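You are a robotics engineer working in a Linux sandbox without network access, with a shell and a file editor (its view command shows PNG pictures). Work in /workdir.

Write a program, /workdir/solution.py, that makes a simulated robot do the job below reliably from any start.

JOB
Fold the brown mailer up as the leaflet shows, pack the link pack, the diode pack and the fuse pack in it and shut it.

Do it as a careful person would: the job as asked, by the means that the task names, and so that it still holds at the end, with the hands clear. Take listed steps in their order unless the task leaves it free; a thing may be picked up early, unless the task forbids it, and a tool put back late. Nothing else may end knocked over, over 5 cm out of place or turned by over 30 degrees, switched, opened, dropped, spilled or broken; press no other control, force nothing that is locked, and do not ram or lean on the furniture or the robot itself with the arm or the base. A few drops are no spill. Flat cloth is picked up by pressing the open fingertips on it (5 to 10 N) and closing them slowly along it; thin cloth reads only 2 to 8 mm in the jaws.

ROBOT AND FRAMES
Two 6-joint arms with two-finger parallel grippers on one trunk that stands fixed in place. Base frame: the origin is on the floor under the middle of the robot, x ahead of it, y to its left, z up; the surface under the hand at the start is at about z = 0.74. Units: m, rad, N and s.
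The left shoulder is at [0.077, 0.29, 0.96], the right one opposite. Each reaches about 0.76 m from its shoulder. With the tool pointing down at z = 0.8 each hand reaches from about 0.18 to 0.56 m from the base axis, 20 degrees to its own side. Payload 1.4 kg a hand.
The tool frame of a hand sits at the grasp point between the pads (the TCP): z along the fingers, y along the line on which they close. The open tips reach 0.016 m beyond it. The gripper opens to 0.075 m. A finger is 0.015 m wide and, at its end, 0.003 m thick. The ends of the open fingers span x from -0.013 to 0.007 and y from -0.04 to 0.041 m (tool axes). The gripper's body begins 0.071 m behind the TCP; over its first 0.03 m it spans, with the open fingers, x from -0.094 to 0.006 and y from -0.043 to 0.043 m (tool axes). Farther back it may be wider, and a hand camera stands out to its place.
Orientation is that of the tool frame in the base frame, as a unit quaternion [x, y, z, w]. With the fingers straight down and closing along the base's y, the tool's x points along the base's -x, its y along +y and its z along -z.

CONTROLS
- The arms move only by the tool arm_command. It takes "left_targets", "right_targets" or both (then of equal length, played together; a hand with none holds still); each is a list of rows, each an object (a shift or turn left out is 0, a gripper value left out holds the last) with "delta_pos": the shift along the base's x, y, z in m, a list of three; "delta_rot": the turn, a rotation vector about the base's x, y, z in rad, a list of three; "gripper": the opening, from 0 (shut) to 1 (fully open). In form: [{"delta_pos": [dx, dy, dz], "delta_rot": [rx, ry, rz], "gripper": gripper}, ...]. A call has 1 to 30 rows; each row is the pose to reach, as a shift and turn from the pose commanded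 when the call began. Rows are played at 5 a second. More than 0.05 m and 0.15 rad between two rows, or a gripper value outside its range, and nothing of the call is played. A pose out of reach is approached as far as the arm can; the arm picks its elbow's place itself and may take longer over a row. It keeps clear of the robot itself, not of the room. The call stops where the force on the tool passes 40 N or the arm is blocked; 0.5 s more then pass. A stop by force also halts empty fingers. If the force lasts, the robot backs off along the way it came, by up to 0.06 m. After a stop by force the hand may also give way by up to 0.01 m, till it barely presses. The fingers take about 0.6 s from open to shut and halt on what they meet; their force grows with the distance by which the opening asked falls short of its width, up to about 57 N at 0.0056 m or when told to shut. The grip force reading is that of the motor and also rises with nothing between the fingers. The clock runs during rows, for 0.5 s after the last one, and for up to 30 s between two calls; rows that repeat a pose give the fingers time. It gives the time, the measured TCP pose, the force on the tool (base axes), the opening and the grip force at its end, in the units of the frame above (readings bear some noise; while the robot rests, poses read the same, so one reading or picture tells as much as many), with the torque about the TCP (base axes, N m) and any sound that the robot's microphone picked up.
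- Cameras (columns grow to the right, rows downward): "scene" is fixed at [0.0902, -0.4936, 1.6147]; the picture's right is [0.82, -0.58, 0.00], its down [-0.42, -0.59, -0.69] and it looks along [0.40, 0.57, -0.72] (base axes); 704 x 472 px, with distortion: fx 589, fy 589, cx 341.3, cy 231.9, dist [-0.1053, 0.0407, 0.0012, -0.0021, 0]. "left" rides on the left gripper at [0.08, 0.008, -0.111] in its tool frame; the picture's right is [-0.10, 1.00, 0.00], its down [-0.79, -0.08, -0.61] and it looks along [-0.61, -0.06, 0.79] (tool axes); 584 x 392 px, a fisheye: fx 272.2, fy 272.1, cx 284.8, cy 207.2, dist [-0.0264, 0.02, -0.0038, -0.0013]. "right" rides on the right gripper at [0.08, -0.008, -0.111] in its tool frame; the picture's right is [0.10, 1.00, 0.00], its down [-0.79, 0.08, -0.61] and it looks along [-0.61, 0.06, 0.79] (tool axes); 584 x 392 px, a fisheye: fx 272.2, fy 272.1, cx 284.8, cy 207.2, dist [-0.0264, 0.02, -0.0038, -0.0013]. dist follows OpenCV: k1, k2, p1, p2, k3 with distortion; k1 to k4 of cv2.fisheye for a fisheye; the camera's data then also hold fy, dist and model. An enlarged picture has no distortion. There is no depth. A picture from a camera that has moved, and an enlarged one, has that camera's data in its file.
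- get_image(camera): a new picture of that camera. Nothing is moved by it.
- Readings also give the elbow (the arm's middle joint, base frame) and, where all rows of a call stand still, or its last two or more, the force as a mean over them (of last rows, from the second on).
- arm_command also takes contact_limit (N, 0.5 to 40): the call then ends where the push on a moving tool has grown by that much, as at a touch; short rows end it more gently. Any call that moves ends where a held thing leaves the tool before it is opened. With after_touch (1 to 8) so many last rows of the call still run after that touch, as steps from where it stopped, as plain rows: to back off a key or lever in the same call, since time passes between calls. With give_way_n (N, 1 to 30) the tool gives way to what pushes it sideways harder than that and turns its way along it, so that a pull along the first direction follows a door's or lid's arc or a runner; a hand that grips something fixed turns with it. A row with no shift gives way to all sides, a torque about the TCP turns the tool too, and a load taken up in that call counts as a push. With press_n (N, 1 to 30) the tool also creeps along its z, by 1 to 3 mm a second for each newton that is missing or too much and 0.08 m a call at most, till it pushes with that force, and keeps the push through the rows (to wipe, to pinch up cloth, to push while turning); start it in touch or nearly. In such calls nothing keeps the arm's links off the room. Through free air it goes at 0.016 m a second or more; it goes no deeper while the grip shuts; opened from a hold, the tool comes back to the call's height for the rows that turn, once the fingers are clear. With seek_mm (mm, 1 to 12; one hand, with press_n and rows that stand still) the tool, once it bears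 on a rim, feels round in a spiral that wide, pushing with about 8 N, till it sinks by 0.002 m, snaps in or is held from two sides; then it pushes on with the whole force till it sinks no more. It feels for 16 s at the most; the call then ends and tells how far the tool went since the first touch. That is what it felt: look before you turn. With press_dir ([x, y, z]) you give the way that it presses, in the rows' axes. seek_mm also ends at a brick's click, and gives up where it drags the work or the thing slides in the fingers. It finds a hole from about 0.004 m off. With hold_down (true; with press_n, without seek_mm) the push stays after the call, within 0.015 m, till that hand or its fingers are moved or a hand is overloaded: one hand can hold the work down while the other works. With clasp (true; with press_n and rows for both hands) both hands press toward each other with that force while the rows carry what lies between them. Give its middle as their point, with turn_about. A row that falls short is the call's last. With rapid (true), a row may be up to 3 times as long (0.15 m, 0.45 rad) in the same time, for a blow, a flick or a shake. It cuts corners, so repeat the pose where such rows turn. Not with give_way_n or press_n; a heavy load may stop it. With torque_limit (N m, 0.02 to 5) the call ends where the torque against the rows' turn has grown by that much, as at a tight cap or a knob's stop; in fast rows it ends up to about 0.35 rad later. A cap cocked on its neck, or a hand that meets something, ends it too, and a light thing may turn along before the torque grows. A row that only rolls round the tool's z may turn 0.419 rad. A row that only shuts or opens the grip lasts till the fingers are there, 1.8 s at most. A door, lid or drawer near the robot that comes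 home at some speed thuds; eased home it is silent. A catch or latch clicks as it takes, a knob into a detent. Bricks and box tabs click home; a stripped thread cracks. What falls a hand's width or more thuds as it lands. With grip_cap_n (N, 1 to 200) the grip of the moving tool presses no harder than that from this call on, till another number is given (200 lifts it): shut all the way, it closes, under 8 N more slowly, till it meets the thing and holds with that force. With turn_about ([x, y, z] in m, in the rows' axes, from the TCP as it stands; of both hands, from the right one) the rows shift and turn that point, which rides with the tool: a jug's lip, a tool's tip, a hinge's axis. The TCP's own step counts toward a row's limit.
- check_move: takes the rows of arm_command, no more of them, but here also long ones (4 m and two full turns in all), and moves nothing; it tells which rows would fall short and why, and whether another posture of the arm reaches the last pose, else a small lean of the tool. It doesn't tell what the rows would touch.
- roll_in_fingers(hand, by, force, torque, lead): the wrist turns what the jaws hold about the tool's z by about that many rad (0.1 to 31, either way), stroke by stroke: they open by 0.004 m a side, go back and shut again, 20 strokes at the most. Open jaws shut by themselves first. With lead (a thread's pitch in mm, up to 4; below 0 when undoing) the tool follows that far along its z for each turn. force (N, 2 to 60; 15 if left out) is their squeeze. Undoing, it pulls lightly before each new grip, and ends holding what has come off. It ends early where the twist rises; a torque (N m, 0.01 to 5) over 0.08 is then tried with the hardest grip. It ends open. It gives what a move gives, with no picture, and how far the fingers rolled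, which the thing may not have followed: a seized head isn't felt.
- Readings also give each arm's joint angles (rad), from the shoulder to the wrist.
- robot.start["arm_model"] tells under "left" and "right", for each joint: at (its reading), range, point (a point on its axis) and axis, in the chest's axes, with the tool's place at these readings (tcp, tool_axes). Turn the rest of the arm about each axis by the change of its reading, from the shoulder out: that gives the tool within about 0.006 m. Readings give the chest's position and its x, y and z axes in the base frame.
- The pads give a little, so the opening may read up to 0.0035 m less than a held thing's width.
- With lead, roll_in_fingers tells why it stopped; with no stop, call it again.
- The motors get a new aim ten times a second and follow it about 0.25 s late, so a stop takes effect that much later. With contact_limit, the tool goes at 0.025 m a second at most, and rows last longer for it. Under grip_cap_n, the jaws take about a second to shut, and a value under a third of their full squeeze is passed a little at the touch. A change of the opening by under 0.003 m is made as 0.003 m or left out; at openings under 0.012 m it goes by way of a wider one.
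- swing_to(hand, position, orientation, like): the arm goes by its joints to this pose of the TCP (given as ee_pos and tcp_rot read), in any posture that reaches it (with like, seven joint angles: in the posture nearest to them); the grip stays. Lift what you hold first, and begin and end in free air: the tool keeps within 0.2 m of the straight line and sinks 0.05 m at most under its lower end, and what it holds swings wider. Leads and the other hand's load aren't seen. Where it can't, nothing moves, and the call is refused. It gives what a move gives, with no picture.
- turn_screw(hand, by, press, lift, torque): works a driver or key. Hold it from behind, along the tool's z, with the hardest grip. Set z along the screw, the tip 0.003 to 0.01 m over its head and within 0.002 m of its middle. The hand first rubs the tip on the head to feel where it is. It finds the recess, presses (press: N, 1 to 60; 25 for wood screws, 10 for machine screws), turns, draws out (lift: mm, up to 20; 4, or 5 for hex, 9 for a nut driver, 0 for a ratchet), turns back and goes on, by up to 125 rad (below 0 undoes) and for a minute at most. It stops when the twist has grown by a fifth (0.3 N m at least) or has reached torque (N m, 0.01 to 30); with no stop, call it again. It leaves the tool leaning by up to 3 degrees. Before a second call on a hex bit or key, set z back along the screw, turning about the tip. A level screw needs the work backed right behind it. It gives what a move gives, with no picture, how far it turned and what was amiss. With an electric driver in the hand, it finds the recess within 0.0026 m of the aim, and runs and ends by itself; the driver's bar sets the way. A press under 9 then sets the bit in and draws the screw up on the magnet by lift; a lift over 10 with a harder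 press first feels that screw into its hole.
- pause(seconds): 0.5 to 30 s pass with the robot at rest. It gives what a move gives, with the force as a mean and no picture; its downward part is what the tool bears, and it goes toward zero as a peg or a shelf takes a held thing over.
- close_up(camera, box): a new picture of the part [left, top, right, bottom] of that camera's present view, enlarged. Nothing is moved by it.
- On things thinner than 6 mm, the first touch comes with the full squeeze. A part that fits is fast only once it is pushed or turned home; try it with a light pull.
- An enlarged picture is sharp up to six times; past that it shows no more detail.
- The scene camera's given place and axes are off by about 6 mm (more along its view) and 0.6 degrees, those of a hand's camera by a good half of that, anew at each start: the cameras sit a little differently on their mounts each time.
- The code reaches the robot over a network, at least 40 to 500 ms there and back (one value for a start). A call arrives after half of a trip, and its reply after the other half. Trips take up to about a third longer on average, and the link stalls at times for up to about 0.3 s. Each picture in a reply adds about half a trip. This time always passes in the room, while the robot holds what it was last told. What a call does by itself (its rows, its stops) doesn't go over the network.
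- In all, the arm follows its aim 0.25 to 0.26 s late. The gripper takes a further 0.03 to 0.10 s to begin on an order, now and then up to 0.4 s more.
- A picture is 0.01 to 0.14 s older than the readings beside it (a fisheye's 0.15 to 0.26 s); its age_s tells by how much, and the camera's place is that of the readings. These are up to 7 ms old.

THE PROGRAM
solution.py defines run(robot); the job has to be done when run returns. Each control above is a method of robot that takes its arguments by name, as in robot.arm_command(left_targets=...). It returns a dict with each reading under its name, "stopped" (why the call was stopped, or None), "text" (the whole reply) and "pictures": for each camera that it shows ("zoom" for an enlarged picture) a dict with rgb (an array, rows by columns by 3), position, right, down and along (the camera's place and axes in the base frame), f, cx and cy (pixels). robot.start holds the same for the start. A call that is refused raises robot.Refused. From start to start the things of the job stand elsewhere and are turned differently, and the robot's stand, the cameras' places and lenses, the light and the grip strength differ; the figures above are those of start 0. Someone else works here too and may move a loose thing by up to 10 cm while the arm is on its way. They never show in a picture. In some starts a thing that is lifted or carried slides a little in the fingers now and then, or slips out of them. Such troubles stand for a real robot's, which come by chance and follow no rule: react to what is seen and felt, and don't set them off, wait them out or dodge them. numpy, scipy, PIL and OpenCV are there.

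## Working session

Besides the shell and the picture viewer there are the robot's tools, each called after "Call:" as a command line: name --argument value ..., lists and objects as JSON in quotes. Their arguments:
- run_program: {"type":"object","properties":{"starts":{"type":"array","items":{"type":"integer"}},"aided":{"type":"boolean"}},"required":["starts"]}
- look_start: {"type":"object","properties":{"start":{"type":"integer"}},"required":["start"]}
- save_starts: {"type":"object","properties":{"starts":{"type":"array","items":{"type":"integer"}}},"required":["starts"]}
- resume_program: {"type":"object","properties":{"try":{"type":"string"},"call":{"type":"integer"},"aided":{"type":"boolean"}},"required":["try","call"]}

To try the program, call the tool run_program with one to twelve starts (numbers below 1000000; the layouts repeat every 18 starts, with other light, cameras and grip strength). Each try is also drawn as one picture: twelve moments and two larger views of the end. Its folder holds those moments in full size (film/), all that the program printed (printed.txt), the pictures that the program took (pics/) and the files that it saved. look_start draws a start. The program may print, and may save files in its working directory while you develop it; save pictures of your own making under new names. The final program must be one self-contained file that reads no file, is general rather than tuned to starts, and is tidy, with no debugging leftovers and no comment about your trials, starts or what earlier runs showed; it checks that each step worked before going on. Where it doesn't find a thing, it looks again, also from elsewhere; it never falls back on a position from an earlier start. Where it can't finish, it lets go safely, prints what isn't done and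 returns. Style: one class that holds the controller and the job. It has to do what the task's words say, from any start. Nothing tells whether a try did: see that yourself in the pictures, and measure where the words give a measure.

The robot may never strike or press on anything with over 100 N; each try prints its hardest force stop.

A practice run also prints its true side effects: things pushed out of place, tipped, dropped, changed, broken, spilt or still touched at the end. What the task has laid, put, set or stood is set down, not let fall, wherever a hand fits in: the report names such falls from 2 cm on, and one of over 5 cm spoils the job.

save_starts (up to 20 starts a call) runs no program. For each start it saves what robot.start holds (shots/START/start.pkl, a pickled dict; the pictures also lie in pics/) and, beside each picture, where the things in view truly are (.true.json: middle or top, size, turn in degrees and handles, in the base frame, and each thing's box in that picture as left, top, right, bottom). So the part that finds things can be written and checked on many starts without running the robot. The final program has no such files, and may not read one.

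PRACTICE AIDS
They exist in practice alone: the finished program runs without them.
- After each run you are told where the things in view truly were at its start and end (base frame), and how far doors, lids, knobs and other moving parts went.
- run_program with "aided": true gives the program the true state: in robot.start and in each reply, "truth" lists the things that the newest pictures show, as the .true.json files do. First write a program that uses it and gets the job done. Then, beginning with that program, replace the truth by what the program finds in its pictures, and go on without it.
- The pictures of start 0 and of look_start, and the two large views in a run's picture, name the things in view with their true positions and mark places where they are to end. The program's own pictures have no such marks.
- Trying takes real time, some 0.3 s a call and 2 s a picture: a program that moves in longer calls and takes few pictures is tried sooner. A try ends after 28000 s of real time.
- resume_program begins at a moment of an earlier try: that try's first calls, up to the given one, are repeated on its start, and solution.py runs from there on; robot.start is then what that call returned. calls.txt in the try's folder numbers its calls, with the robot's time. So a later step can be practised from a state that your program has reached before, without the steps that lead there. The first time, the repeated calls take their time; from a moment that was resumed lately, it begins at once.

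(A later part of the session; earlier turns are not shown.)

```bash
cd /workdir; cat src/b_vision.py
```

```text
def read_camera(picture):
    """The camera's pose as the robot's readings give it."""
    axes = Rotation.from_matrix(np.c_[picture['right'], picture['down'], picture['along']])
    return pose(picture['position'], axes.as_matrix())


def project(lens, camera, points):
    """Pixels of base-frame points in a fisheye camera."""
    local = apply(invert(camera), points)
    radius = np.linalg.norm(local[..., :2], axis=-1, keepdims=True) + 1e-12
    angle = np.arctan2(radius, local[..., 2:])
    bent = np.minimum(angle, 1.5)
    bent = angle * (1 + sum(k * bent ** (2 * i + 2) for i, k in enumerate(lens['dist'])))
    return local[..., :2] / radius * bent * [lens['f'], lens['fy']] + [lens['cx'], lens['cy']]


def sample(image, pixels, outside=0.):
    return map_coordinates(image, [pixels[..., 1], pixels[..., 0]], order=1, cval=outside)


def outline_points(outline, spacing=.005):
    """Points along an outline, clear of its corners, with the edge's direction at each."""
    points, directions = [], []
    for a, b in zip(outline, np.roll(outline, -1, 0)):
        length = np.linalg.norm(b - a)
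        count = int((length - .006) / spacing)
        for along in .003 + (np.arange(count) + .5) / max(count, 1) * (length - .006):
            points.append([*(a + (b - a) * along / length), 0])
            directions.append([*((b - a) / length), 0])
    return np.array(points), np.array(directions)


def plain_edges(outline):
    """Outline points of a panel without those at the thumb notch and the locking tabs."""
    points, directions = outline_points(outline)
    keep = np.ones(len(points), bool)
    for x, y, radius in ((.1215, 0, .014), (.0295, .2375, .011)):
        keep &= np.linalg.norm(np.abs(points[:, :2]) - [x, y], axis=1) > radius
    return points[keep], directions[keep]


EDGES = {name: plain_edges(outline) for name, (*_, outline) in PANELS.items()}


def first_hit(frames, eye, points):
    """Distance from the eye, toward each point, to the nearest panel."""
    rays, nearest = unit(points - eye), np.full(len(points), np.inf)
    for name, (*_, outline) in PANELS.items():
        start, along = apply(invert(frames[name]), eye), rays @ frames[name][:3, :3]
        depth = (CARD / 2 - start[2]) / (along[:, 2] + 1e-12)
        hit = (depth > 0) & within(outline, start + along * depth[:, None])
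        nearest[hit] = np.minimum(nearest, depth)[hit]
    return nearest


def silhouette(frames, eye):
    """Points on the mailer's silhouette, the outward direction across the view and the panel of each."""
    points, across, owners = [], [], []
    for index, (name, (local, directions)) in enumerate(EDGES.items()):
        F = frames[name]
        here = apply(F, local + CARD * Z * (apply(invert(F), eye)[2] > CARD / 2))
        outward = unit(np.cross(directions @ F[:3, :3].T, here - eye))
        facing = (outward * (np.cross(directions, Z) @ F[:3, :3].T)).sum(1)
        keep = np.abs(facing) > .12
        points.append(here[keep])
        across.append((outward * np.sign(facing)[:, None])[keep])
        owners.append(np.full(keep.sum(), index))
    points, across, owners = np.vstack(points), np.vstack(across), np.concatenate(owners)
    free = np.isinf(first_hit(frames, eye, np.vstack([points + d * across for d in (.002, .006)]))).reshape(2, -1)
    return points[free.all(0)], across[free.all(0)], owners[free.all(0)]


def find_edges(view, camera, points, across, reach):
    """Looks across each silhouette point for the step from brown to grey.

    Returns how many pixels out it lies, pixels per metre, whether it was found and whether it could be seen.
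    """
    pixels = project(view['lens'], camera, points)
    stride = project(view['lens'], camera, points + .001 * across) - pixels
    offsets = np.arange(-reach - 2, reach + 2.01, .5)
    line = pixels[:, None] + offsets[:, None] * unit(stride)[:, None]
    warmth, hidden = sample(view['warmth'], line), sample(view['hidden'], line, 1.) > 0
    fall = (warmth[:, :-4] - warmth[:, 4:]) * ~(hidden[:, :-4] | hidden[:, 4:])
    offsets, rows = offsets[2:-2], np.arange(len(points))
    best = np.argmax(fall * np.exp(-.5 * (offsets / reach) ** 2), 1)
    found = (fall[rows, best] > .18 * view['brown']) & (best > 0) & (best < len(offsets) - 1)
    best = np.clip(best, 1, len(offsets) - 2)
    a, b, c = (fall[rows, best + i] for i in (-1, 0, 1))
    out = offsets[best] + .25 * np.clip((a - c) / np.minimum(a - 2 * b + c, -1e-6), -2, 2)
    middle = hidden.shape[1] // 2
    return out, 1000 * np.linalg.norm(stride, axis=1), found, ~hidden[:, middle - 6:middle + 7].any(1)


def carried_by(crease):
    """For each panel, whether bending this crease moves it."""
    def follows(name):
        return name is not None and (name == crease or follows(PANELS[name][0]))

    return np.array([follows(name) for name in PANELS])


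CARRIED = {crease: carried_by(crease) for crease in CREASES}

# Layout of the vector that the picture fit estimates: the mailer's place, its creases, and for each arm the errors
# of its joint readings, of its camera's mount and of its stand.
PLACE, BENDS = slice(0, 3), slice(3, 3 + len(CREASES))
ARM = {LEFT: slice(BENDS.stop, BENDS.stop + 18), RIGHT: slice(BENDS.stop + 18, BENDS.stop + 36)}
UNKNOWNS = BENDS.stop + 36
ARM_SPREAD = np.r_[.012, .012, .012, .04, .04, .04, [.004] * 3, [.005] * 3, .012, .004, .002, .006, .01, .001]


def stand_of(hand, errors):
    """How the whole arm sits off its nominal place."""
    R = from_vector(errors[15:])
    return pose(errors[12:15] + SHOULDER[hand] - R @ SHOULDER[hand], R)


def camera_of(view, state, play=0.):
    """The camera's true pose, with the joints' points and axes."""
    errors = state[ARM[view['hand']]]
    T, points, axes = forward(view['hand'], view['joints'] + errors[:6] + play)
    stand, mount = stand_of(view['hand'], errors), view['mount'] @ pose(errors[6:9], from_vector(errors[9:12]))
    return stand @ T @ mount, apply(stand, points), axes @ stand[:3, :3].T


def edge_terms(view, state, play, reach):
    """One picture's edge errors in pixels and their derivatives by the state and by the joints' play."""
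    camera, joints, axes = camera_of(view, state, play)
    base = on_table(*state[PLACE])
    frames = {name: base @ F for name, F in panel_frames(dict(zip(CREASES, state[BENDS]))).items()}
    points, across, owners = silhouette(frames, camera[:3, 3])
    out, scale, found, seen = find_edges(view, camera, points, across, reach)

    def swing(axis, point):
        return np.cross(points - point, across) @ axis

    slopes = np.zeros((len(points), UNKNOWNS))
    slopes[:, PLACE] = np.c_[across[:, :2], DEG * swing(Z, base[:3, 3])]
    for column, name in enumerate(CREASES, BENDS.start):
        F, (_, point, axis, _) = frames[name], PANELS[name]
        slopes[:, column] = DEG * swing(F[:3, :3] @ axis, apply(F, point)) * CARRIED[name][owners]
    by_joint = -np.array([swing(axis, point) for axis, point in zip(axes, joints)]).T
    slopes[:, ARM[view['hand']]] = np.c_[by_joint, -across @ camera[:3, :3], -swing(camera[:3, :3], camera[:3, 3]),
                                         -across, -swing(np.eye(3), SHOULDER[view['hand']])]
    return out, scale[:, None] * slopes, scale[:, None] * by_joint, found, seen, owners


REACHES = (40, 32, 24, 16, 10, 6, 4, 3, 3)


def fit(views, start, spread, reaches):
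    """Fits the state to the pictures, with ever shorter edge searches; spread says how far off start may be.

    Returns the state, its uncertainty, and for each picture and panel how many edge points agree and are in sight.
    """
    count = len(views)
    start, weight = np.r_[start, np.zeros(6 * count)], np.r_[spread, np.full(6 * count, .0015)] ** -2.
    state = start.copy()
    for reach in reaches:
        terms = [edge_terms(view, state, state[UNKNOWNS + 6 * i:][:6], reach) for i, view in enumerate(views)]
        errors, found = (np.concatenate([term[i] for term in terms]) for i in (0, 3))
        slopes = np.vstack([np.c_[term[1], np.kron(np.eye(count)[i], term[2])] for i, term in enumerate(terms)])
        step = np.zeros(len(state))
        for _ in range(4):
            trust = found / (1 + ((errors - slopes @ step) / (reach / 4)) ** 2) / max(1.5, reach / 2) ** 2
            normal = slopes.T @ (trust[:, None] * slopes) + np.diag(weight)
            step = np.linalg.solve(normal, slopes.T @ (trust * errors) - weight * (state - start))
        state += step
    agree = np.array([np.bincount(owners, hit & seen & (np.abs(out) < 2), len(PANELS))
                      for out, _, _, hit, seen, owners in terms])
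    in_sight = np.array([np.bincount(owners, seen, len(PANELS)) for *_, seen, owners in terms])
    return state[:UNKNOWNS], np.sqrt(np.diag(np.linalg.inv(normal)))[:UNKNOWNS], agree, in_sight


CELL = .004
GRID = np.stack(np.meshgrid(np.arange(.05, .85, CELL), np.arange(-.55, .65, CELL), indexing='ij'), -1)
BLANK = [outline for *_, outline in PANELS.values()]


def rectangle(x0, x1, y0, y1):
    return np.array([[x0, y0], [x1, y0], [x1, y1], [x0, y1]])


def footprint(size, margin=0.):
    x, y = np.array(size[:2]) / 2 + margin
    return rectangle(-x, x, -y, y)


def placed(outlines, x, y, yaw):
    return [outline @ turn(Z, yaw)[:2, :2].T + [x, y] for outline in outlines]


def drawn(outlines, grid=GRID):
    """The cells of a grid that convex outlines cover."""
    image = np.zeros(grid.shape[:2], np.uint8)
    for outline in outlines:
        cells = (outline - grid[0, 0]) / (grid[1, 1] - grid[0, 0])
        cv2.fillConvexPoly(image, np.round(cells[:, ::-1] * 16).astype(np.int32), 1, shift=4)
    return image.astype(np.float32)


def square_grid(half, cell):
    steps = np.arange(-round(half / cell), round(half / cell) + 1) * cell
    return np.stack(np.meshgrid(steps, steps, indexing='ij'), -1)


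def stamp(outlines, cell=CELL):
    return drawn(outlines, square_grid(np.abs(np.vstack(outlines)).max() + cell, cell))


def grown(mask, distance, cell=CELL):
    size = 2 * round(distance / cell) + 1
    return cv2.dilate(mask.astype(np.float32), cv2.getStructuringElement(cv2.MORPH_ELLIPSE, (size, size)))


def covered(image, shape):
    """For each cell, the sum of the image under a shape laid there."""
    return cv2.filter2D(image.astype(np.float32), -1, shape, borderType=cv2.BORDER_CONSTANT)


def peak(image):
    return np.unravel_index(image.argmax(), image.shape)


def on_grid(image, points):
    """The values of an image over the table at these points."""
    cells = (np.asarray(points)[..., :2] - GRID[0, 0]) / CELL
    return map_coordinates(image, [cells[..., 0], cells[..., 1]], order=0, mode='nearest')


def from_above(view, state, image, grid=GRID, height=0., outside=0.):
    """A picture's values on a level grid over the table."""
    points = np.dstack([grid, np.full(grid.shape[:2], TABLE + height)])
    return sample(image, project(view['lens'], camera_of(view, state)[0], points), outside)


def find_blank(views, state):
    """Rough place of the flat blank: where its outline covers most brown and least else."""
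    votes = sum(from_above(view, state, (1 - view['hidden']) * np.sign(view['warmth'] - .62 * view['brown']))
                for view in views)
    scores = {yaw: covered(votes, stamp(placed(BLANK, 0, 0, yaw))) for yaw in range(-180, 180, 4)}
    yaw = max(scores, key=lambda yaw: scores[yaw].max())
    return (*GRID[peak(scores[yaw])], yaw)


def shadow(eye, pack, height=0.):
    """The outline that a pack covers, seen from the eye, on a level plane."""
    *place, size = pack
    outline, above = placed([footprint(size)], *place)[0], eye[2] - TABLE
    faces = [eye[:2] + (outline - eye[:2]) * (above - height) / (above - z) for z in (0, size[2])]
    return cv2.convexHull(np.vstack(faces).astype(np.float32))[:, 0]


def find_obstacles(views, state, packs):
    """The cells, the blank and the packs aside, whose colour is not that of the table round the blank."""
    blank = grown(drawn(placed(BLANK, *state[PLACE])), .012)
    around, tints, behind = grown(blank, .04) > blank, [], []
    for view in views:
        behind.append(grown(drawn([shadow(camera_of(view, state)[0][:3, 3], pack) for pack in packs]), .008) > 0)
        unseen = behind[-1] | (from_above(view, state, view['hidden'], outside=1.) > 0)
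        tint = np.ma.array([from_above(view, state, channel) for channel in view['tint']], mask=[unseen] * 2)
        tints.append(tint - np.ma.median(tint[:, around], 1)[:, None, None])
    warm, green = np.ma.median(np.ma.array(tints), 0)
    unlike = np.ma.hypot(warm, 1.5 * green).filled(~np.any(behind, 0))
    return (cv2.medianBlur(unlike.astype(np.float32), 3) > .065) & (blank == 0)


# Each pack's size, and two lines that bound its tint (red over blue, green over both, one).
PACKS = {'link pack': ((.085, .040, .017), [(0, -1, -.09), (-.3, 0, .11)]),
         'diode pack': ((.085, .045, .017), [(0, 1, -.1), (-.3, 0, .1)]),
         'fuse pack': ((.082, .032, .017), [(.17, -1, -.085), (.3, 0, -.11)])}


def pack_colour(view, name):
    """How surely each pixel has a pack's colour."""
    margins = [warm * view['tint'][0] + green * view['tint'][1] + one for warm, green, one in PACKS[name][1]]
    return np.clip(.5 + np.minimum(*margins) / .04, 0, 1)


def pack_image(view, state, name, grid, height):
    """On a fine grid: 1 on a pack's colour and on its bright label, 0 elsewhere, a half where the view is hidden."""
    colour, light, hidden = (from_above(view, state, image, grid, height, outside) for image, outside in
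                             ((pack_colour(view, name), 0), (view['light'], 0), (view['hidden'], 1)))
    cell = grid[1, 0, 0] - grid[0, 0, 0]
    label = (light > 1.25 * np.median(light[hidden < 1] if hidden.min() < 1 else 0)) * grown(colour, .015, cell)
    filled = cv2.morphologyEx(np.maximum(colour, label).astype(np.float32), cv2.MORPH_CLOSE, np.ones((5, 5)))
    return np.maximum(filled, .5 * hidden)


def ringed(shape, cell):
    """A shape's mean less that of a band round it, as a filter."""
    shape = np.pad(shape, round(.012 / cell))
    band = grown(shape, .012, cell) - grown(shape, .004, cell)
    return shape / shape.sum() - band / band.sum()


def match_pack(views, state, name, near, size):
    """Score, x, y and yaw of the best match of a pack's silhouette about a point."""
    cell, best = .0015, (-np.inf,)
    grid = square_grid(.09, cell) + near
    seen = [(pack_image(view, state, name, grid, size[2] / 2), camera_of(view, state)[0][:3, 3]) for view in views]
    within_reach = np.linalg.norm(grid - near, axis=2) < .03
    for yaw in range(-90, 90, 3):
        score = sum(covered(image, ringed(stamp([shadow(eye, (*near, yaw, size), size[2] / 2) - near], cell), cell))
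                    for image, eye in seen) / len(seen)
        best = max(best, (score[within_reach].max(), *grid[peak(score * within_reach)], yaw))
    return best


def find_pack(views, state, name, allowed=1):
    """x, y, yaw and size, as it lies, of a pack on the allowed cells; None if the pictures don't show it."""
    size, weights, colours = PACKS[name][0], [], []
    for view in views:
        ray = camera_of(view, state)[0][:3, 3] - np.dstack([GRID, np.full(GRID.shape[:2], TABLE)])
        nearness = (unit(ray)[..., 2] > .3) * unit(ray)[..., 2] / (ray ** 2).sum(2)
        weights.append(nearness * cv2.blur(from_above(view, state, 1 - view['hidden']), (21, 21)) ** 4)
        colours.append(from_above(view, state, pack_colour(view, name), height=size[2] / 2))
    weights = np.array(weights)
    votes = (weights * colours).sum(0) / (weights.sum(0) + 1)
    scores = allowed * np.max([covered(votes, ringed(stamp(placed([footprint(size)], 0, 0, yaw)), CELL))
                               for yaw in range(0, 180, 15)], 0)
    matches = []
    for _ in range(3):
        cell = peak(scores)
        nearest = [views[i] for i in np.argsort(-weights[:, cell[0], cell[1]])[:3]
                   if weights[i][cell] >= .4 * weights[:, cell[0], cell[1]].max()]
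        matches.append((*match_pack(nearest, state, name, GRID[cell], size), size))
        scores = scores * (np.linalg.norm(GRID - GRID[cell], axis=2) > .06)
    score, *found = max(matches)
    return found if score > .5 else None


def prepare(picture):
    """How brown each pixel is, its tint against the grey table, and which pixels the black grippers hide."""
    colours = cv2.GaussianBlur(picture['rgb'].astype(np.float32), (0, 0), .7)
    light, warmth = colours.mean(2), colours[..., 0] - colours[..., 2]
    brown = np.percentile(warmth, 95)
    red, green, blue = np.log(colours + 8).transpose(2, 0, 1)
    tint = np.array([red - blue, green - (red + blue) / 2])
    dark = (light < .42 * np.percentile(light, 75)) & (warmth < .3 * brown)
    tint -= np.median(tint[:, ~dark & (tint[0] <= np.median(tint[0, ~dark]))], 1)[:, None, None]
    dark = cv2.morphologyEx((dark & (np.abs(tint[1]) < .15)).astype(np.uint8), cv2.MORPH_OPEN, np.ones((4, 4)))
    hidden = cv2.dilate(dark, np.ones((7, 7))).astype(np.float32)
    return dict(light=light, warmth=warmth, brown=brown, tint=tint, hidden=hidden,
                lens={key: picture[key] for key in ('f', 'fy', 'cx', 'cy', 'dist')})
```

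```bash
cd /workdir; cat src/c_poses.py src/d_control.py src/e_seeing.py
```

```text
# Fingertip place, yaw and leans of the hands for the first pictures, about the work site.
SURVEY = [(-.085, .16, .16, 5, 30, -5), (-.005, .175, .09, 60, 40, 10), (.035, .175, .07, 90, -15, 10),
          (-.035, .075, .1, 20, -25, -30), (.045, .165, .09, -100, -10, -40), (.035, .135, .08, -100, 35, -25),
          (-.045, .15, .13, -20, 15, -10)]
REST = upright([-.05, .21, .14], -20, 25, -10)
SEARCH = [upright([-.035, .03, .13], -80, 3, -10), upright([.03, .24, .13], 10, 10, 0), upright([.13, .22, .13], 0, 30, 0),
          upright([-.08, .2, .13], -30, -15, -10)]
SLACK = np.zeros(6)

# Where the fingers come down to the table: at the side flaps' ends, and to fork up the right wing.
FLAP_ROOM = rectangle(-.04, .04, -.268, .268)
FORK_ROOM = rectangle(.14, .26, -.245, 0)
ELBOW_ROOM = rectangle(-.08, .16, 0, .37)
TRAY_X = .39
SLOTS = {'link pack': -.051, 'diode pack': .001, 'fuse pack': .054}


def creeping(T):
    """The last few millimetres down to a pose, in rows short enough for a gentle touch."""
    return [shifted(T, z=z) for z in (.012, .007, .003, 0)]


def front_push(angle, first_lean=20.):
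    """Key that pushes the front wall, which stands at this angle: first by its edge, then on its face."""
    F, lean = panel('front', front=angle), np.interp(angle, [17, 50, 65, 110], [first_lean, 20, 20, 0])
    gap = np.interp(angle, [17, 45], [JAWS, .045])
    at, bite = finger_tip(-1, gap), np.interp(angle, [17, 30], [.012, .016])
    if angle < 90 - lean:
        T = backed(upright(apply(F, [-.1215, .062, 0]), -90, lean, -32, at), -bite)
    else:
        T = upright(apply(F, [-.1065, .055, 0]), -90, lean, -32, at)
    return T, gap, F[:3, 2] * (1.4 + .021 * angle) + X * np.interp(angle, [45, 60], [3.5 - .1 * lean, 0])


def front_grip(tilt=0.):
    """Grip on the upright front wall, lifted so that the blank slopes by this angle."""
    return pose([-.0565, 0, .345 * np.sin(tilt * DEG)], turn(Y, .7 * tilt)) @ upright([0, .06, .046], -90, 0, -30)


def wing_grip(back, wing, x, y, heading):
    return face_grip(panel('wing', back=back, wing=wing), x, y, -heading)


def wing_fork():
    """The open fingers round the edge of a wing that the lifted blank holds off the table."""
    T = face_grip(panel('wing', back=8, lid=-13, wing=32), .178, .112, -80)
    x, y, _ = apply(T, TIP)
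    return shifted(T, .176 - x, .114 - y, .006 - apply(T, finger_points(.06))[:, 2].min())


def back_ear_push(angle):
    """Pose that touches the back ear at this angle, and the ear's axes."""
    F = panel('back ear', back=87, back_ear=angle)
    turned = (np.interp(angle, [0, 45, 100, 140], values)
              for values in ((20, 32, 42, 45), (2, 21, 32, 39), (-43, -42, -40, -38)))
    return against(upright(apply(F, [.0705, .138, 0]), *turned), F, 'left back ear'), F[:3, :3]


def front_ear_grip(angle, effort=1.):
    F = panel('front ear', front=86, front_ear=angle)
    return face_grip(F, -.096, .131, 14), 0, effort * F[:3, 2] * (.4 + .007 * angle)


def side_flap(outer, heading):
    """Frame of the inner wall, for the outer wall's angle and the inner wall's own heading; x and lean of the hand."""
    F = panel('inner', outer=outer, top=.2 * (heading - outer - 20), inner=.8 * (heading - outer) + 4)
    return F, np.interp(heading, [30, 150], [.004, .021]), np.interp(heading, [30, 80, 180], [12, 30, 44])


def flap_edge_push(outer, heading, lean_in, depth):
    F, x, lean = side_flap(outer, heading)
    return astride(apply(F, [x, .2375, 0]), lean, -lean_in, [-.004, -.003 - .154 * depth, .016 - depth])


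def flap_face_push(outer, heading, out, lean_in, gap, force):
    F, x, lean = side_flap(outer, heading)
    T = astride(apply(F, [x, .175 + out, 0]), lean, -lean_in, finger_tip(-1, gap))
    return against(T, F, 'left inner', gap, (-1,)), gap, force * F[:3, 2] - .5 * Y


def flap_pinch(heading, out, lean_in):
    """Key with one finger on the upright outer wall and the other on the inner wall, which it rolls in."""
    top = np.interp(heading, [180, 232, 255, 270], [12, 14, 44, 60])
    F = panel('inner', outer=90, top=top, inner=heading - 90 - top)
    point = apply(F, [.021, .175 + out, 0])
    gap = (.1047 - point[1]) / np.cos(lean_in * DEG)
    force = F[:3, 2] * np.clip((heading - 110) / 40, 0, 2.5) - 3.5 * min(1, (heading - 170) / 50) * Y
    return astride(point, 44, -lean_in, finger_tip(-1, gap)), gap, force


def palm_press(height, gap, force):
    """Key astride the side wall, whose top the gripper's body presses down."""
    T = astride([.021, .1, height], 44, 0)
    return T, gap, np.r_[-force * Z, np.cross(T[:3, :3] @ [.005, 0, -.087], -force * Z)]


def tuck_push(angle):
    F = panel('tuck', back=88, tuck=angle)
    turned = (np.interp(angle, [0, 45, 90, 130], values)
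              for values in ((60, 50, 40, 30), (-8, 5, 20, 32), (-52, -45, -35, -28)))
    return against(upright(apply(F, [.2745, .035, 0]), *turned), F, 'tuck'), F[:3, :3]


def wing_push(angle, lid_give):
    give, *turned = (np.interp(angle, [0, 45, 90, 125, 160], values) for values in
                     ((0, 1, .7, 0, 0), (70, 45, 40, 35, 32), (-7, 10, 22, 40, 54), (-38, -48, -50, -48, -46)))
    F = panel('wing', back=88, lid=lid_give * give, wing=angle)
    return against(upright(apply(F, [.174, .136, 0]), *turned), F, 'left wing'), F[:3, :3]


def tuck_pinch(lid, tuck, out, lean_x, lean_in, force, gap=None):
    """Key with the front fingertip on the tuck flap and, unless the gap is given, the back one on the lid."""
    point, F = apply(panel('tuck', back=88, lid=lid, tuck=tuck), [.2305 + out, .02, 0]), panel('lid', back=88, lid=lid)
    closing = upright(point, -90, lean_x, -lean_in)[:3, 1]
    side = np.sign(closing[0])
    gap = gap or np.clip((F[:3, 3] - point) @ F[:3, 2] / (side * closing @ F[:3, 2]), .014, JAWS)
    return upright(point, -90, lean_x, -lean_in, finger_tip(-side, gap)), gap, -force * Z


def lid_press(lid, lean_x, force, back, gap):
    """Key with the back fingertip on the lid, this far behind its front edge."""
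    point = apply(panel('lid', back=88, lid=lid), [.2305 - back, .02, 0])
    side = np.sign(upright(point, -90, lean_x, -18)[0, 1])
    return upright(point, -90, lean_x, -18, finger_tip(side, gap + CARD)), gap, -force * Z


class Job:
    """The controller of both arms and the job's steps. A step that fails raises RuntimeError."""

    def __init__(self, robot):
        self.robot, self.reading = robot, robot.start
        self.state = np.zeros(UNKNOWNS)
        self.frame = self.site = on_table(.375, .045, 0)
        self.packs, self.obstacles, self.walls, self.holder = {}, None, None, None
        self.mount = {hand: invert(self.read_pose(hand)) @ read_camera(robot.start['pictures'][hand]) for hand in HANDS}
        self.carrying = False
        self.heading = {hand: np.zeros(6) for hand in HANDS}
        self.forget_aims()

    # ------------------------------------------------------------------ controller

    def forget_aims(self):
        """Takes the arms to be aimed at where they are, as after a stop."""
        self.command = {hand: self.read_pose(hand) for hand in HANDS}
        self.servo_aim = {hand: self.read_joints(hand) for hand in HANDS}
        self.aim = {hand: self.true_joints(hand) for hand in HANDS}
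        self.wrench = {hand: np.zeros(6) for hand in HANDS}

    def read_pose(self, hand):
        return pose(self.reading[f'{hand}_ee_pos'], Rotation.from_quat(self.reading[f'{hand}_tcp_rot']).as_matrix())

    def read_joints(self, hand):
        return np.delete(self.reading[f'{hand}_joint angles'], 2)

    def gap(self, hand):
        return self.reading[f'{hand}_grip_width']

    def offsets(self, hand):
        return self.state[ARM[hand]][:6]

    def true_joints(self, hand, joints=None):
        """The joint readings, corrected for their offsets, sag and backlash."""
        joints = self.read_joints(hand) if joints is None else joints
        slack = BACKLASH * np.tanh((self.servo_aim[hand] - joints) / .004)
        return joints + self.offsets(hand) + sag(*forward(hand, joints)) - slack

    def for_arm(self, hand, T):
        """A base-frame pose as this arm, which stands a little off, has to be told it."""
        return invert(stand_of(hand, self.state[ARM[hand]])) @ T

    def local(self, hand, joints):
        """The tool pose at these joint angles, in the present frame as that hand sees it."""
        return sided(hand, invert(self.for_arm(hand, self.frame)) @ forward(hand, joints)[0])

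    def aimed(self, hand):
        return self.local(hand, self.aim[hand])

    def here(self, hand):
        return self.local(hand, self.true_joints(hand))

    def tip(self, hand, at=TIP):
        return apply(self.here(hand), at)

    def own_axes(self, hand):
        """Turns a vector from the hand's view of the present frame into the base frame."""
        return self.frame[:3, :3] * [1, SIGN[hand], 1]

    def needed_force(self, hand):
        """The push that would bring the fingertips to where they are aimed."""
        T, points, axes = forward(hand, self.aim[hand])
        levers = np.cross(axes, apply(T, TIP) - points) @ self.own_axes(hand)
        lag = apply(self.aimed(hand), TIP) - self.tip(hand)
        return self.wrench[hand][:3] @ self.own_axes(hand) + np.linalg.solve(levers.T @ (levers / SERVO[:, None]), lag)

    def servo_pose(self, hand, joints, wrench):
        """The pose to command so that the soft arm comes to these joint angles while it pushes with this wrench."""
        T, points, axes = forward(hand, joints)
        self.heading[hand] = np.clip(self.heading[hand] + (joints - self.aim[hand]) / .002, -1, 1)
        torque = np.cross(axes, apply(T, TIP) - points) @ wrench[:3] + axes @ wrench[3:]
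        lead = (FRICTION + BACKLASH) * self.heading[hand] - BIAS + torque / SERVO - sag(T, points, axes)
        self.aim[hand], self.wrench[hand] = joints, wrench
        self.servo_aim[hand] = np.clip(joints - self.offsets(hand) + lead, LOWEST + .01, HIGHEST - .01)
        return forward(hand, self.servo_aim[hand])[0]

    def waypoint(self, hand, key):
        """Base-frame pose, joint angles, jaw opening and wrench of a key; see move."""
        T, gap, push = (*key, None, None)[:3] if isinstance(key, tuple) else (key, None, None)
        wanted = self.for_arm(hand, self.frame @ sided(hand, T))
        joints = nearest_joints(hand, wanted)
        T = forward(hand, joints)[0]
        if steps_between(T, wanted, .006, .25) > 1:
            raise RuntimeError(f'the {hand} hand cannot reach that far')
        if push is None:
            return T, joints, gap, None
        force, torque = np.r_[push, 0, 0, 0][:6].reshape(2, 3) @ self.own_axes(hand).T
        return T, joints, gap, np.r_[force, SIGN[hand] * torque]

    def move(self, keys, step=.012, angle=.08, hold=0, by_joints=False, **options):
        """Moves each hand in `keys` through its list of keys; both lists are played together.

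        A key is a pose, or a tuple of pose, jaw opening and push (a force at the tips, perhaps with a torque); what
        is left out stays as it was. step and angle (rad) bound each row, and hold repeats the last row.
        """
        paths = {hand: [self.waypoint(hand, key) for key in (path if isinstance(path, list) else [path])]
                 for hand, path in keys.items()}
        rows = []
        for goals in zip(*paths.values()):
            legs, count = {}, 1
            for hand, (T, joints, gap, wrench) in zip(paths, goals):
                here, before = forward(hand, self.aim[hand])[0], self.wrench[hand]
                change = np.zeros(6) if wrench is None else wrench - before
                count = max(count, steps_between(here, T, step, angle), np.linalg.norm(change[:3]) / 4)
                legs[hand] = (here @ pose(TIP), T @ pose(TIP), self.aim[hand], joints, before, change, gap)
            for share in np.linspace(0, 1, int(np.ceil(count - 1e-6)) + 1)[1:]:
                rows.append({})
                for hand, (A, B, first, last, before, change, gap) in legs.items():
                    joints, margin = inverse(hand, blend(A, B, share) @ pose(-TIP))
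                    if by_joints or margin < .05:
                        joints = first + share * (last - first)
                    T = self.servo_pose(hand, joints, before + share * change)
                    rows[-1][hand] = (off_deck(T, max(gap or 0, self.gap(hand))), gap)
        self.play(rows + rows[-1:] * hold, options)

    def reachable(self, hand, T):
        """Whether a base-frame pose is in easy reach, with the wrist clear of walls, cards and the robot's deck."""
        joints, margin = inverse(hand, self.for_arm(hand, T))
        body = np.vstack([apply(T, [[.09, 0, -.12], [-.06, 0, -.08]]), forward(hand, joints)[1][3:]])
        return (margin > .05 and joints[2] < 2.7 and not on_grid(self.walls, body).any()
                and (np.maximum(body[:, 0] - .2, body[:, 2] - .905) > 0).all())

    def travel(self, keys, **options):
        """A quick move through free air."""
        self.move(keys, step=.04, angle=.13, by_joints=True, **options)

    def play(self, rows, options):
        """Sends rows of commanded poses and jaw openings, in as many calls as they need."""
        interruptions = 0
        while rows:
            last, sent, done = dict(self.command), [], 0
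            while done < len(rows) and len(sent) < 30:
                size = max(steps_between(last[hand], T, .049, .149) for hand, (T, _) in rows[done].items())
                share = 1 / max(1, np.ceil(size))
                last.update({hand: blend(last[hand], T, share) for hand, (T, _) in rows[done].items()})
                sent.append((done, {hand: self.row(hand, last[hand], gap) for hand, (_, gap) in rows[done].items()}))
                done += int(share == 1)
            targets = {f'{hand}_targets': [row[hand] for _, row in sent] for hand in rows[0]}
            self.reading = self.robot.arm_command(**targets, **options)
            stop = self.reading['stopped'] or next((key for key in self.reading if 'out of reach' in key), None)
            if not stop:
                self.command, rows = last, rows[done:]
                continue
            interruptions += 1
            if 'left the tool' not in stop or self.carrying or interruptions > 4:
                self.forget_aims()
                raise RuntimeError(stop)
            # Card that slides off a fingertip ends the call and slackens both arms: take up the aims again.
            self.command = {hand: self.read_pose(hand) for hand in HANDS}
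            for hand in set(HANDS) - set(rows[0]):
                self.play([{hand: (last[hand], None)}], {})
            row = re.search(r'row (\d+)', stop)
            rows = rows[sent[min(int(row[1]), len(sent)) - 1 if row else -1][0]:]

    def row(self, hand, T, gap):
        start = self.command[hand]
        row = dict(delta_pos=(T[:3, 3] - start[:3, 3]).tolist(),
                   delta_rot=to_vector(T[:3, :3] @ start[:3, :3].T).tolist())
        return row if gap is None else dict(row, gripper=min(1., float(gap) / JAWS))

    def wait(self, seconds):
        self.reading = self.robot.pause(seconds=seconds)

    # ------------------------------------------------------------------ seeing

    def view(self, hand):
        """A new picture of a hand's camera, with what is needed to place it."""
        picture = self.robot.get_image(camera=hand)['pictures'][hand]
        joints = inverse(hand, read_camera(picture) @ invert(self.mount[hand]))[0]
        return dict(prepare(picture), hand=hand, mount=self.mount[hand],
                    joints=self.true_joints(hand, joints) - self.offsets(hand))

    def mailer(self):
        return on_table(*self.state[PLACE])

    def bend(self, crease):
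        return self.state[BENDS][CREASES.index(crease)]

    def survey(self):
        """Finds the flat blank, calibrates both arms on it from several sides, and maps the table."""
        spread = np.r_[.03, .03, 6, np.full(len(CREASES), .5), ARM_SPREAD, ARM_SPREAD]
        for _ in range(3):
            views = []
            for x, y, z, *turned in SURVEY:
                self.travel({hand: (upright([x, y, z], *turned), 0) for hand in HANDS}, hold=2)
                views += [self.view(hand) for hand in HANDS]
            start = np.zeros(UNKNOWNS)
            start[PLACE] = find_blank(views, start)
            state, _, agree, in_sight = fit(views, start, spread, REACHES)
            if (agree.sum(1) >= .6 * in_sight.sum(1)).all():
                break
        else:
            raise RuntimeError('the flat blank was not found')
        self.state, self.frame = state, on_table(*state[PLACE])
        for hand in HANDS:
            self.aim[hand] = self.aim[hand] + self.offsets(hand)
        self.packs = {name: find_pack(views, state, name) for name in PACKS}
        obstacles = find_obstacles(views, state, [pack for pack in self.packs.values() if pack])
        self.obstacles = obstacles.astype(np.float32)
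        self.walls = grown(cv2.erode(self.obstacles * (GRID[..., 0] > .25), np.ones((11, 11))), .06)

    def rest(self, *hands):
        """Brings hands to where they are out of the way and see the mailer."""
        self.frame = self.site
        self.travel({hand: (REST, 0, SLACK) for hand in hands}, hold=2)
        self.frame = self.mailer()

    def look(self, *hands, expected=()):
        self.rest(*hands)
        self.locate([self.view(hand) for hand in hands], dict(expected))

    def locate(self, views, expected):
        """Finds the mailer and its creases' angles anew; expected gives those that a step has changed."""
        start = self.state.copy()
        spread = np.r_[.015, .015, 4, np.full(len(CREASES), 3), np.full(UNKNOWNS - BENDS.stop, 1e-5)]
        for crease, angle in expected.items():
            start[BENDS][CREASES.index(crease)], spread[BENDS][CREASES.index(crease)] = angle, 10
        self.state = fit(views, start, spread, REACHES)[0]
        self.frame = self.mailer()
```

```bash
cd /workdir; cat src/f_packs.py
```

```text
    # ------------------------------------------------------------------ the table and the packs

    def drag(self, keys, shifts, force, pull):
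        """Presses fingertips on a flat thing and, if it is there, draws each of them over the table by its shift."""
        self.move({hand: [(shifted(T, z=.008), 0), shifted(T, z=.004), (T, 0, -2 * Z), (T, 0, -force * Z)]
                   for hand, T in keys.items()}, step=.015)
        if all(self.tip(hand)[2] > apply(T, TIP)[2] - .007 for hand, T in keys.items()):
            ends = {hand: self.tip(hand) + shifts[hand] for hand in keys}
            pushes = {hand: pull * unit(shifts[hand]) - force * Z for hand in keys}
            self.move({hand: [(T, 0, pushes[hand]), shifted(T, *shifts[hand])] for hand, T in keys.items()}, step=.008)
            self.move({hand: shifted(self.aimed(hand), *np.clip(ends[hand] - self.tip(hand), -.02, .02)[:2])
                       for hand in keys}, step=.008)
        self.move({hand: [(self.here(hand), 0, SLACK), shifted(self.here(hand), z=.06)] for hand in keys}, step=.015)

    def pack_cells(self, *names):
        packs = [self.packs[name] for name in names if self.packs[name]]
        return drawn([placed([footprint(size)], *place)[0] for *place, size in packs])

    def work_room(self, x, y):
        """The cells that the blank and the fingers need for folding at this place."""
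        return drawn(placed([*BLANK, FLAP_ROOM, FORK_ROOM], x, y, 0) + placed([FLAP_ROOM], TRAY_X, y, 0))

    def choose_site(self):
        """Picks the place for folding: in easy reach of both arms and clear of other things."""
        obstacles, packs = self.obstacles * (GRID[..., 0] > .25), self.pack_cells(*PACKS)

        def cost(place):
            room = grown(self.work_room(*place), .004)
            crowded = (obstacles * np.maximum(room, drawn(placed([ELBOW_ROOM], *place, 0)))).sum()
            return crowded + .05 * (packs * room).sum() + 200 * np.linalg.norm(np.subtract(place, (.375, .055)))

        places = [(x, y) for x in np.arange(.33, .381, .005) for y in np.arange(.01, .091, .005)]
        self.site = on_table(*min(places, key=cost), 0)

    def clear_site(self):
        """Slides the packs out of the blank's way and the fingers'."""
        self.choose_site()
        way = [place_of(blend(self.mailer(), self.site, share)) for share in np.linspace(0, 1, 8)]
        room = np.maximum(self.work_room(*self.site[:2, 3]), drawn([o for place in way for o in placed(BLANK, *place)]))
        for _ in range(5):
            crowding = {name: (self.pack_cells(name) * room).sum() for name in PACKS}
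            plans = [(*self.plan_slide(name, room), name) for name in PACKS if crowding[name] > 3]
            plans = [plan for plan in plans if plan[1] is not None]
            if not plans:
                return
            _, way, name = min(plans, key=lambda plan: plan[0])
            self.slide(name, *way)

    def grasp(self, pack):
        """A hand and base-frame pose that can take a pack by its long sides, or None."""
        x, y, yaw, size = pack
        for hand in sorted(HANDS, key=lambda hand: -SIGN[hand] * (y - self.site[1, 3])):
            poses = [on_table(x, y, yaw + flip) @ upright([.003, 0, size[2] - .01], 0, 33) for flip in (0, 180)]
            poses = [T for T in poses if self.reachable(hand, T) and self.reachable(hand, shifted(T, z=.07))]
            if poses:
                return hand, max(poses, key=lambda T: inverse(hand, T)[1])
        return None

    def plan_slide(self, name, room):
        """Cost and way (hand, fingertip pose, shift) of the best slide of a pack off these cells and into reach."""
        x, y, yaw, size = self.packs[name]
        hand = LEFT if y > self.site[1, 3] else RIGHT
        mailer = BLANK if self.bend('back') < 45 else [footprint((.15, .24))]
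        others = self.pack_cells(*set(PACKS) - {name}) + drawn(placed(mailer, *self.state[PLACE]))
        shape = stamp(placed([footprint(size, .005)], 0, 0, yaw))
        bumps = covered(self.obstacles + .3 * others, shape)
        shifts = square_grid(.2, .008).reshape(-1, 2)
        paths = on_grid(bumps, np.linspace(0, 1, 25)[:, None, None] * shifts + [x, y])
        costs = (paths.max(0) + paths[-1] + .5 * on_grid(covered(room, shape), shifts + [x, y])
                 + 60 * np.linalg.norm(shifts, axis=1))
        heading = np.arctan2(y - SHOULDER[hand][1], x - SHOULDER[hand][0]) / DEG
        presses = [on_table(x, y, heading) @ upright([0, 0, size[2]], 0, lean) for lean in (10, 20, 0, 30, 38, -10, 45)]
        presses = [T for T in presses if self.reachable(hand, T) and self.reachable(hand, shifted(T, z=.07))]
        unreached = 5 if room.any() else 100
        best = (np.inf, None)
        for cost, shift in sorted(zip(costs, map(tuple, shifts))):
            if cost >= best[0]:
                break
            nearer = np.add(shift, .015 * unit(np.array(shift)))
            press = next((T for T in presses if self.reachable(hand, shifted(T, *shift))), None)
            if press is not None:
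                cost += unreached * any(self.grasp((x + dx, y + dy, yaw, size)) is None for dx, dy in (shift, nearer))
                best = min(best, (cost, (hand, press, shift) if any(shift) else None), key=lambda plan: plan[0])
        return best

    def hover(self, hand, name, T, gap):
        """Goes over a pose at a pack and looks again; gives the pose as it now is, or None if the pack has gone."""
        self.frame, before = pose([0, 0, TABLE]), self.packs[name]
        T = invert(self.frame) @ T
        high = max(.07, min(.14, self.tip(hand)[2] - T[2, 3]))
        self.travel({hand: [(sided(hand, shifted(T, z=z)), gap) for z in (high, .07)]}, hold=2)
        self.packs[name] = now = find_pack([self.view(hand)], self.state, name)
        if now is None or np.hypot(*np.subtract(now[:2], before[:2])) > .025:
            return None
        turned = (now[2] - before[2] + 90) % 180 - 90
        T = pose([*now[:2], 0], turn(Z, turned)) @ pose([-before[0], -before[1], 0]) @ T
        return sided(hand, T) if abs(turned) < 20 else None

    def slide(self, name, hand, press, shift):
        """Draws a pack over the table with the shut fingertips on its top."""
        T = self.hover(hand, name, press, 0)
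        if T is not None:
            self.drag({hand: T}, {hand: np.array([shift[0], SIGN[hand] * shift[1], 0])}, 3, 1)
            self.packs[name] = find_pack([self.view(hand)], self.state, name)
        self.rest(hand)

    def search(self, name):
        """Looks for a pack from one place after another."""
        for T in SEARCH:
            for hand in sorted(HANDS, key=lambda hand: -SIGN[hand] * SLOTS[name]):
                self.frame = self.site
                self.travel({hand: (T, 0)}, hold=2)
                self.packs[name] = find_pack([self.view(hand)], self.state, name)
                self.rest(hand)
                if self.packs[name]:
                    return
        raise RuntimeError(f'the {name} was not found')

    def is_packed(self, name):
        x, y, _ = apply(invert(self.mailer()), [*self.packs[name][:2], TABLE])
        return abs(x) < .04 and abs(y) < .085

    def pack(self, name):
        """Puts one pack in the tray and sees that it lies there."""
        for _ in range(8):
            if not self.packs[name]:
                self.search(name)
            if self.is_packed(name):
                return
            grasp = self.grasp(self.packs[name])
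            if grasp is None:
                way = self.plan_slide(name, np.zeros(GRID.shape[:2]))[1]
                if way is None:
                    break
                self.slide(name, *way)
                continue
            hand = grasp[0]
            T = self.hover(hand, name, grasp[1], JAWS)
            try:
                if T is not None:
                    self.carry(hand, name, T)
            except RuntimeError:
                self.carrying = False
                self.withdraw(hand)
                self.packs[name] = find_pack([self.view(hand)], self.state, name)
            self.look(hand)
        raise RuntimeError(f'the {name} could not be packed')

    def carry(self, hand, name, T):
        _, width, height = self.packs[name][3]
        self.move({hand: [shifted(T, z=.03), shifted(T, z=.012), shifted(T, z=.005), T]}, step=.02)
        self.move({hand: (T, 0)}, hold=4, grip_cap_n=22)
        if abs(self.gap(hand) - width) > .006:
            raise RuntimeError('the grip missed the pack')
        self.carrying = True
        self.move({hand: shifted(T, z=.04)}, step=.02)
        self.frame, y = self.mailer(), SIGN[hand] * SLOTS[name]
        T, lean = self.aimed(hand), 190 * y
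        end = astride([.007, y, height - .0045 + .0004 * abs(lean)], 33, lean)
        self.travel({hand: [shifted(T, z=.04), shifted(end, -.05, .2 - y, .095), shifted(end, -.03, -.3 * y, .095)]})
        self.move({hand: [shifted(end, -.008, -.25 * y, .075), shifted(end, 0, -.15 * y, .025), shifted(end, z=.008),
                          end]}, step=.02, hold=1)
        self.carrying = False
        self.move({hand: (end, width + .008)}, hold=2)
        self.move({hand: [shifted(end, z=.02), shifted(end, -.008, -.25 * y, .07), shifted(end, -.035, -.3 * y, .11)]},
                  step=.025)
        self.travel({hand: (SEARCH[0], JAWS)}, hold=2)
        self.packs[name] = find_pack([self.view(hand)], self.state, name)
```

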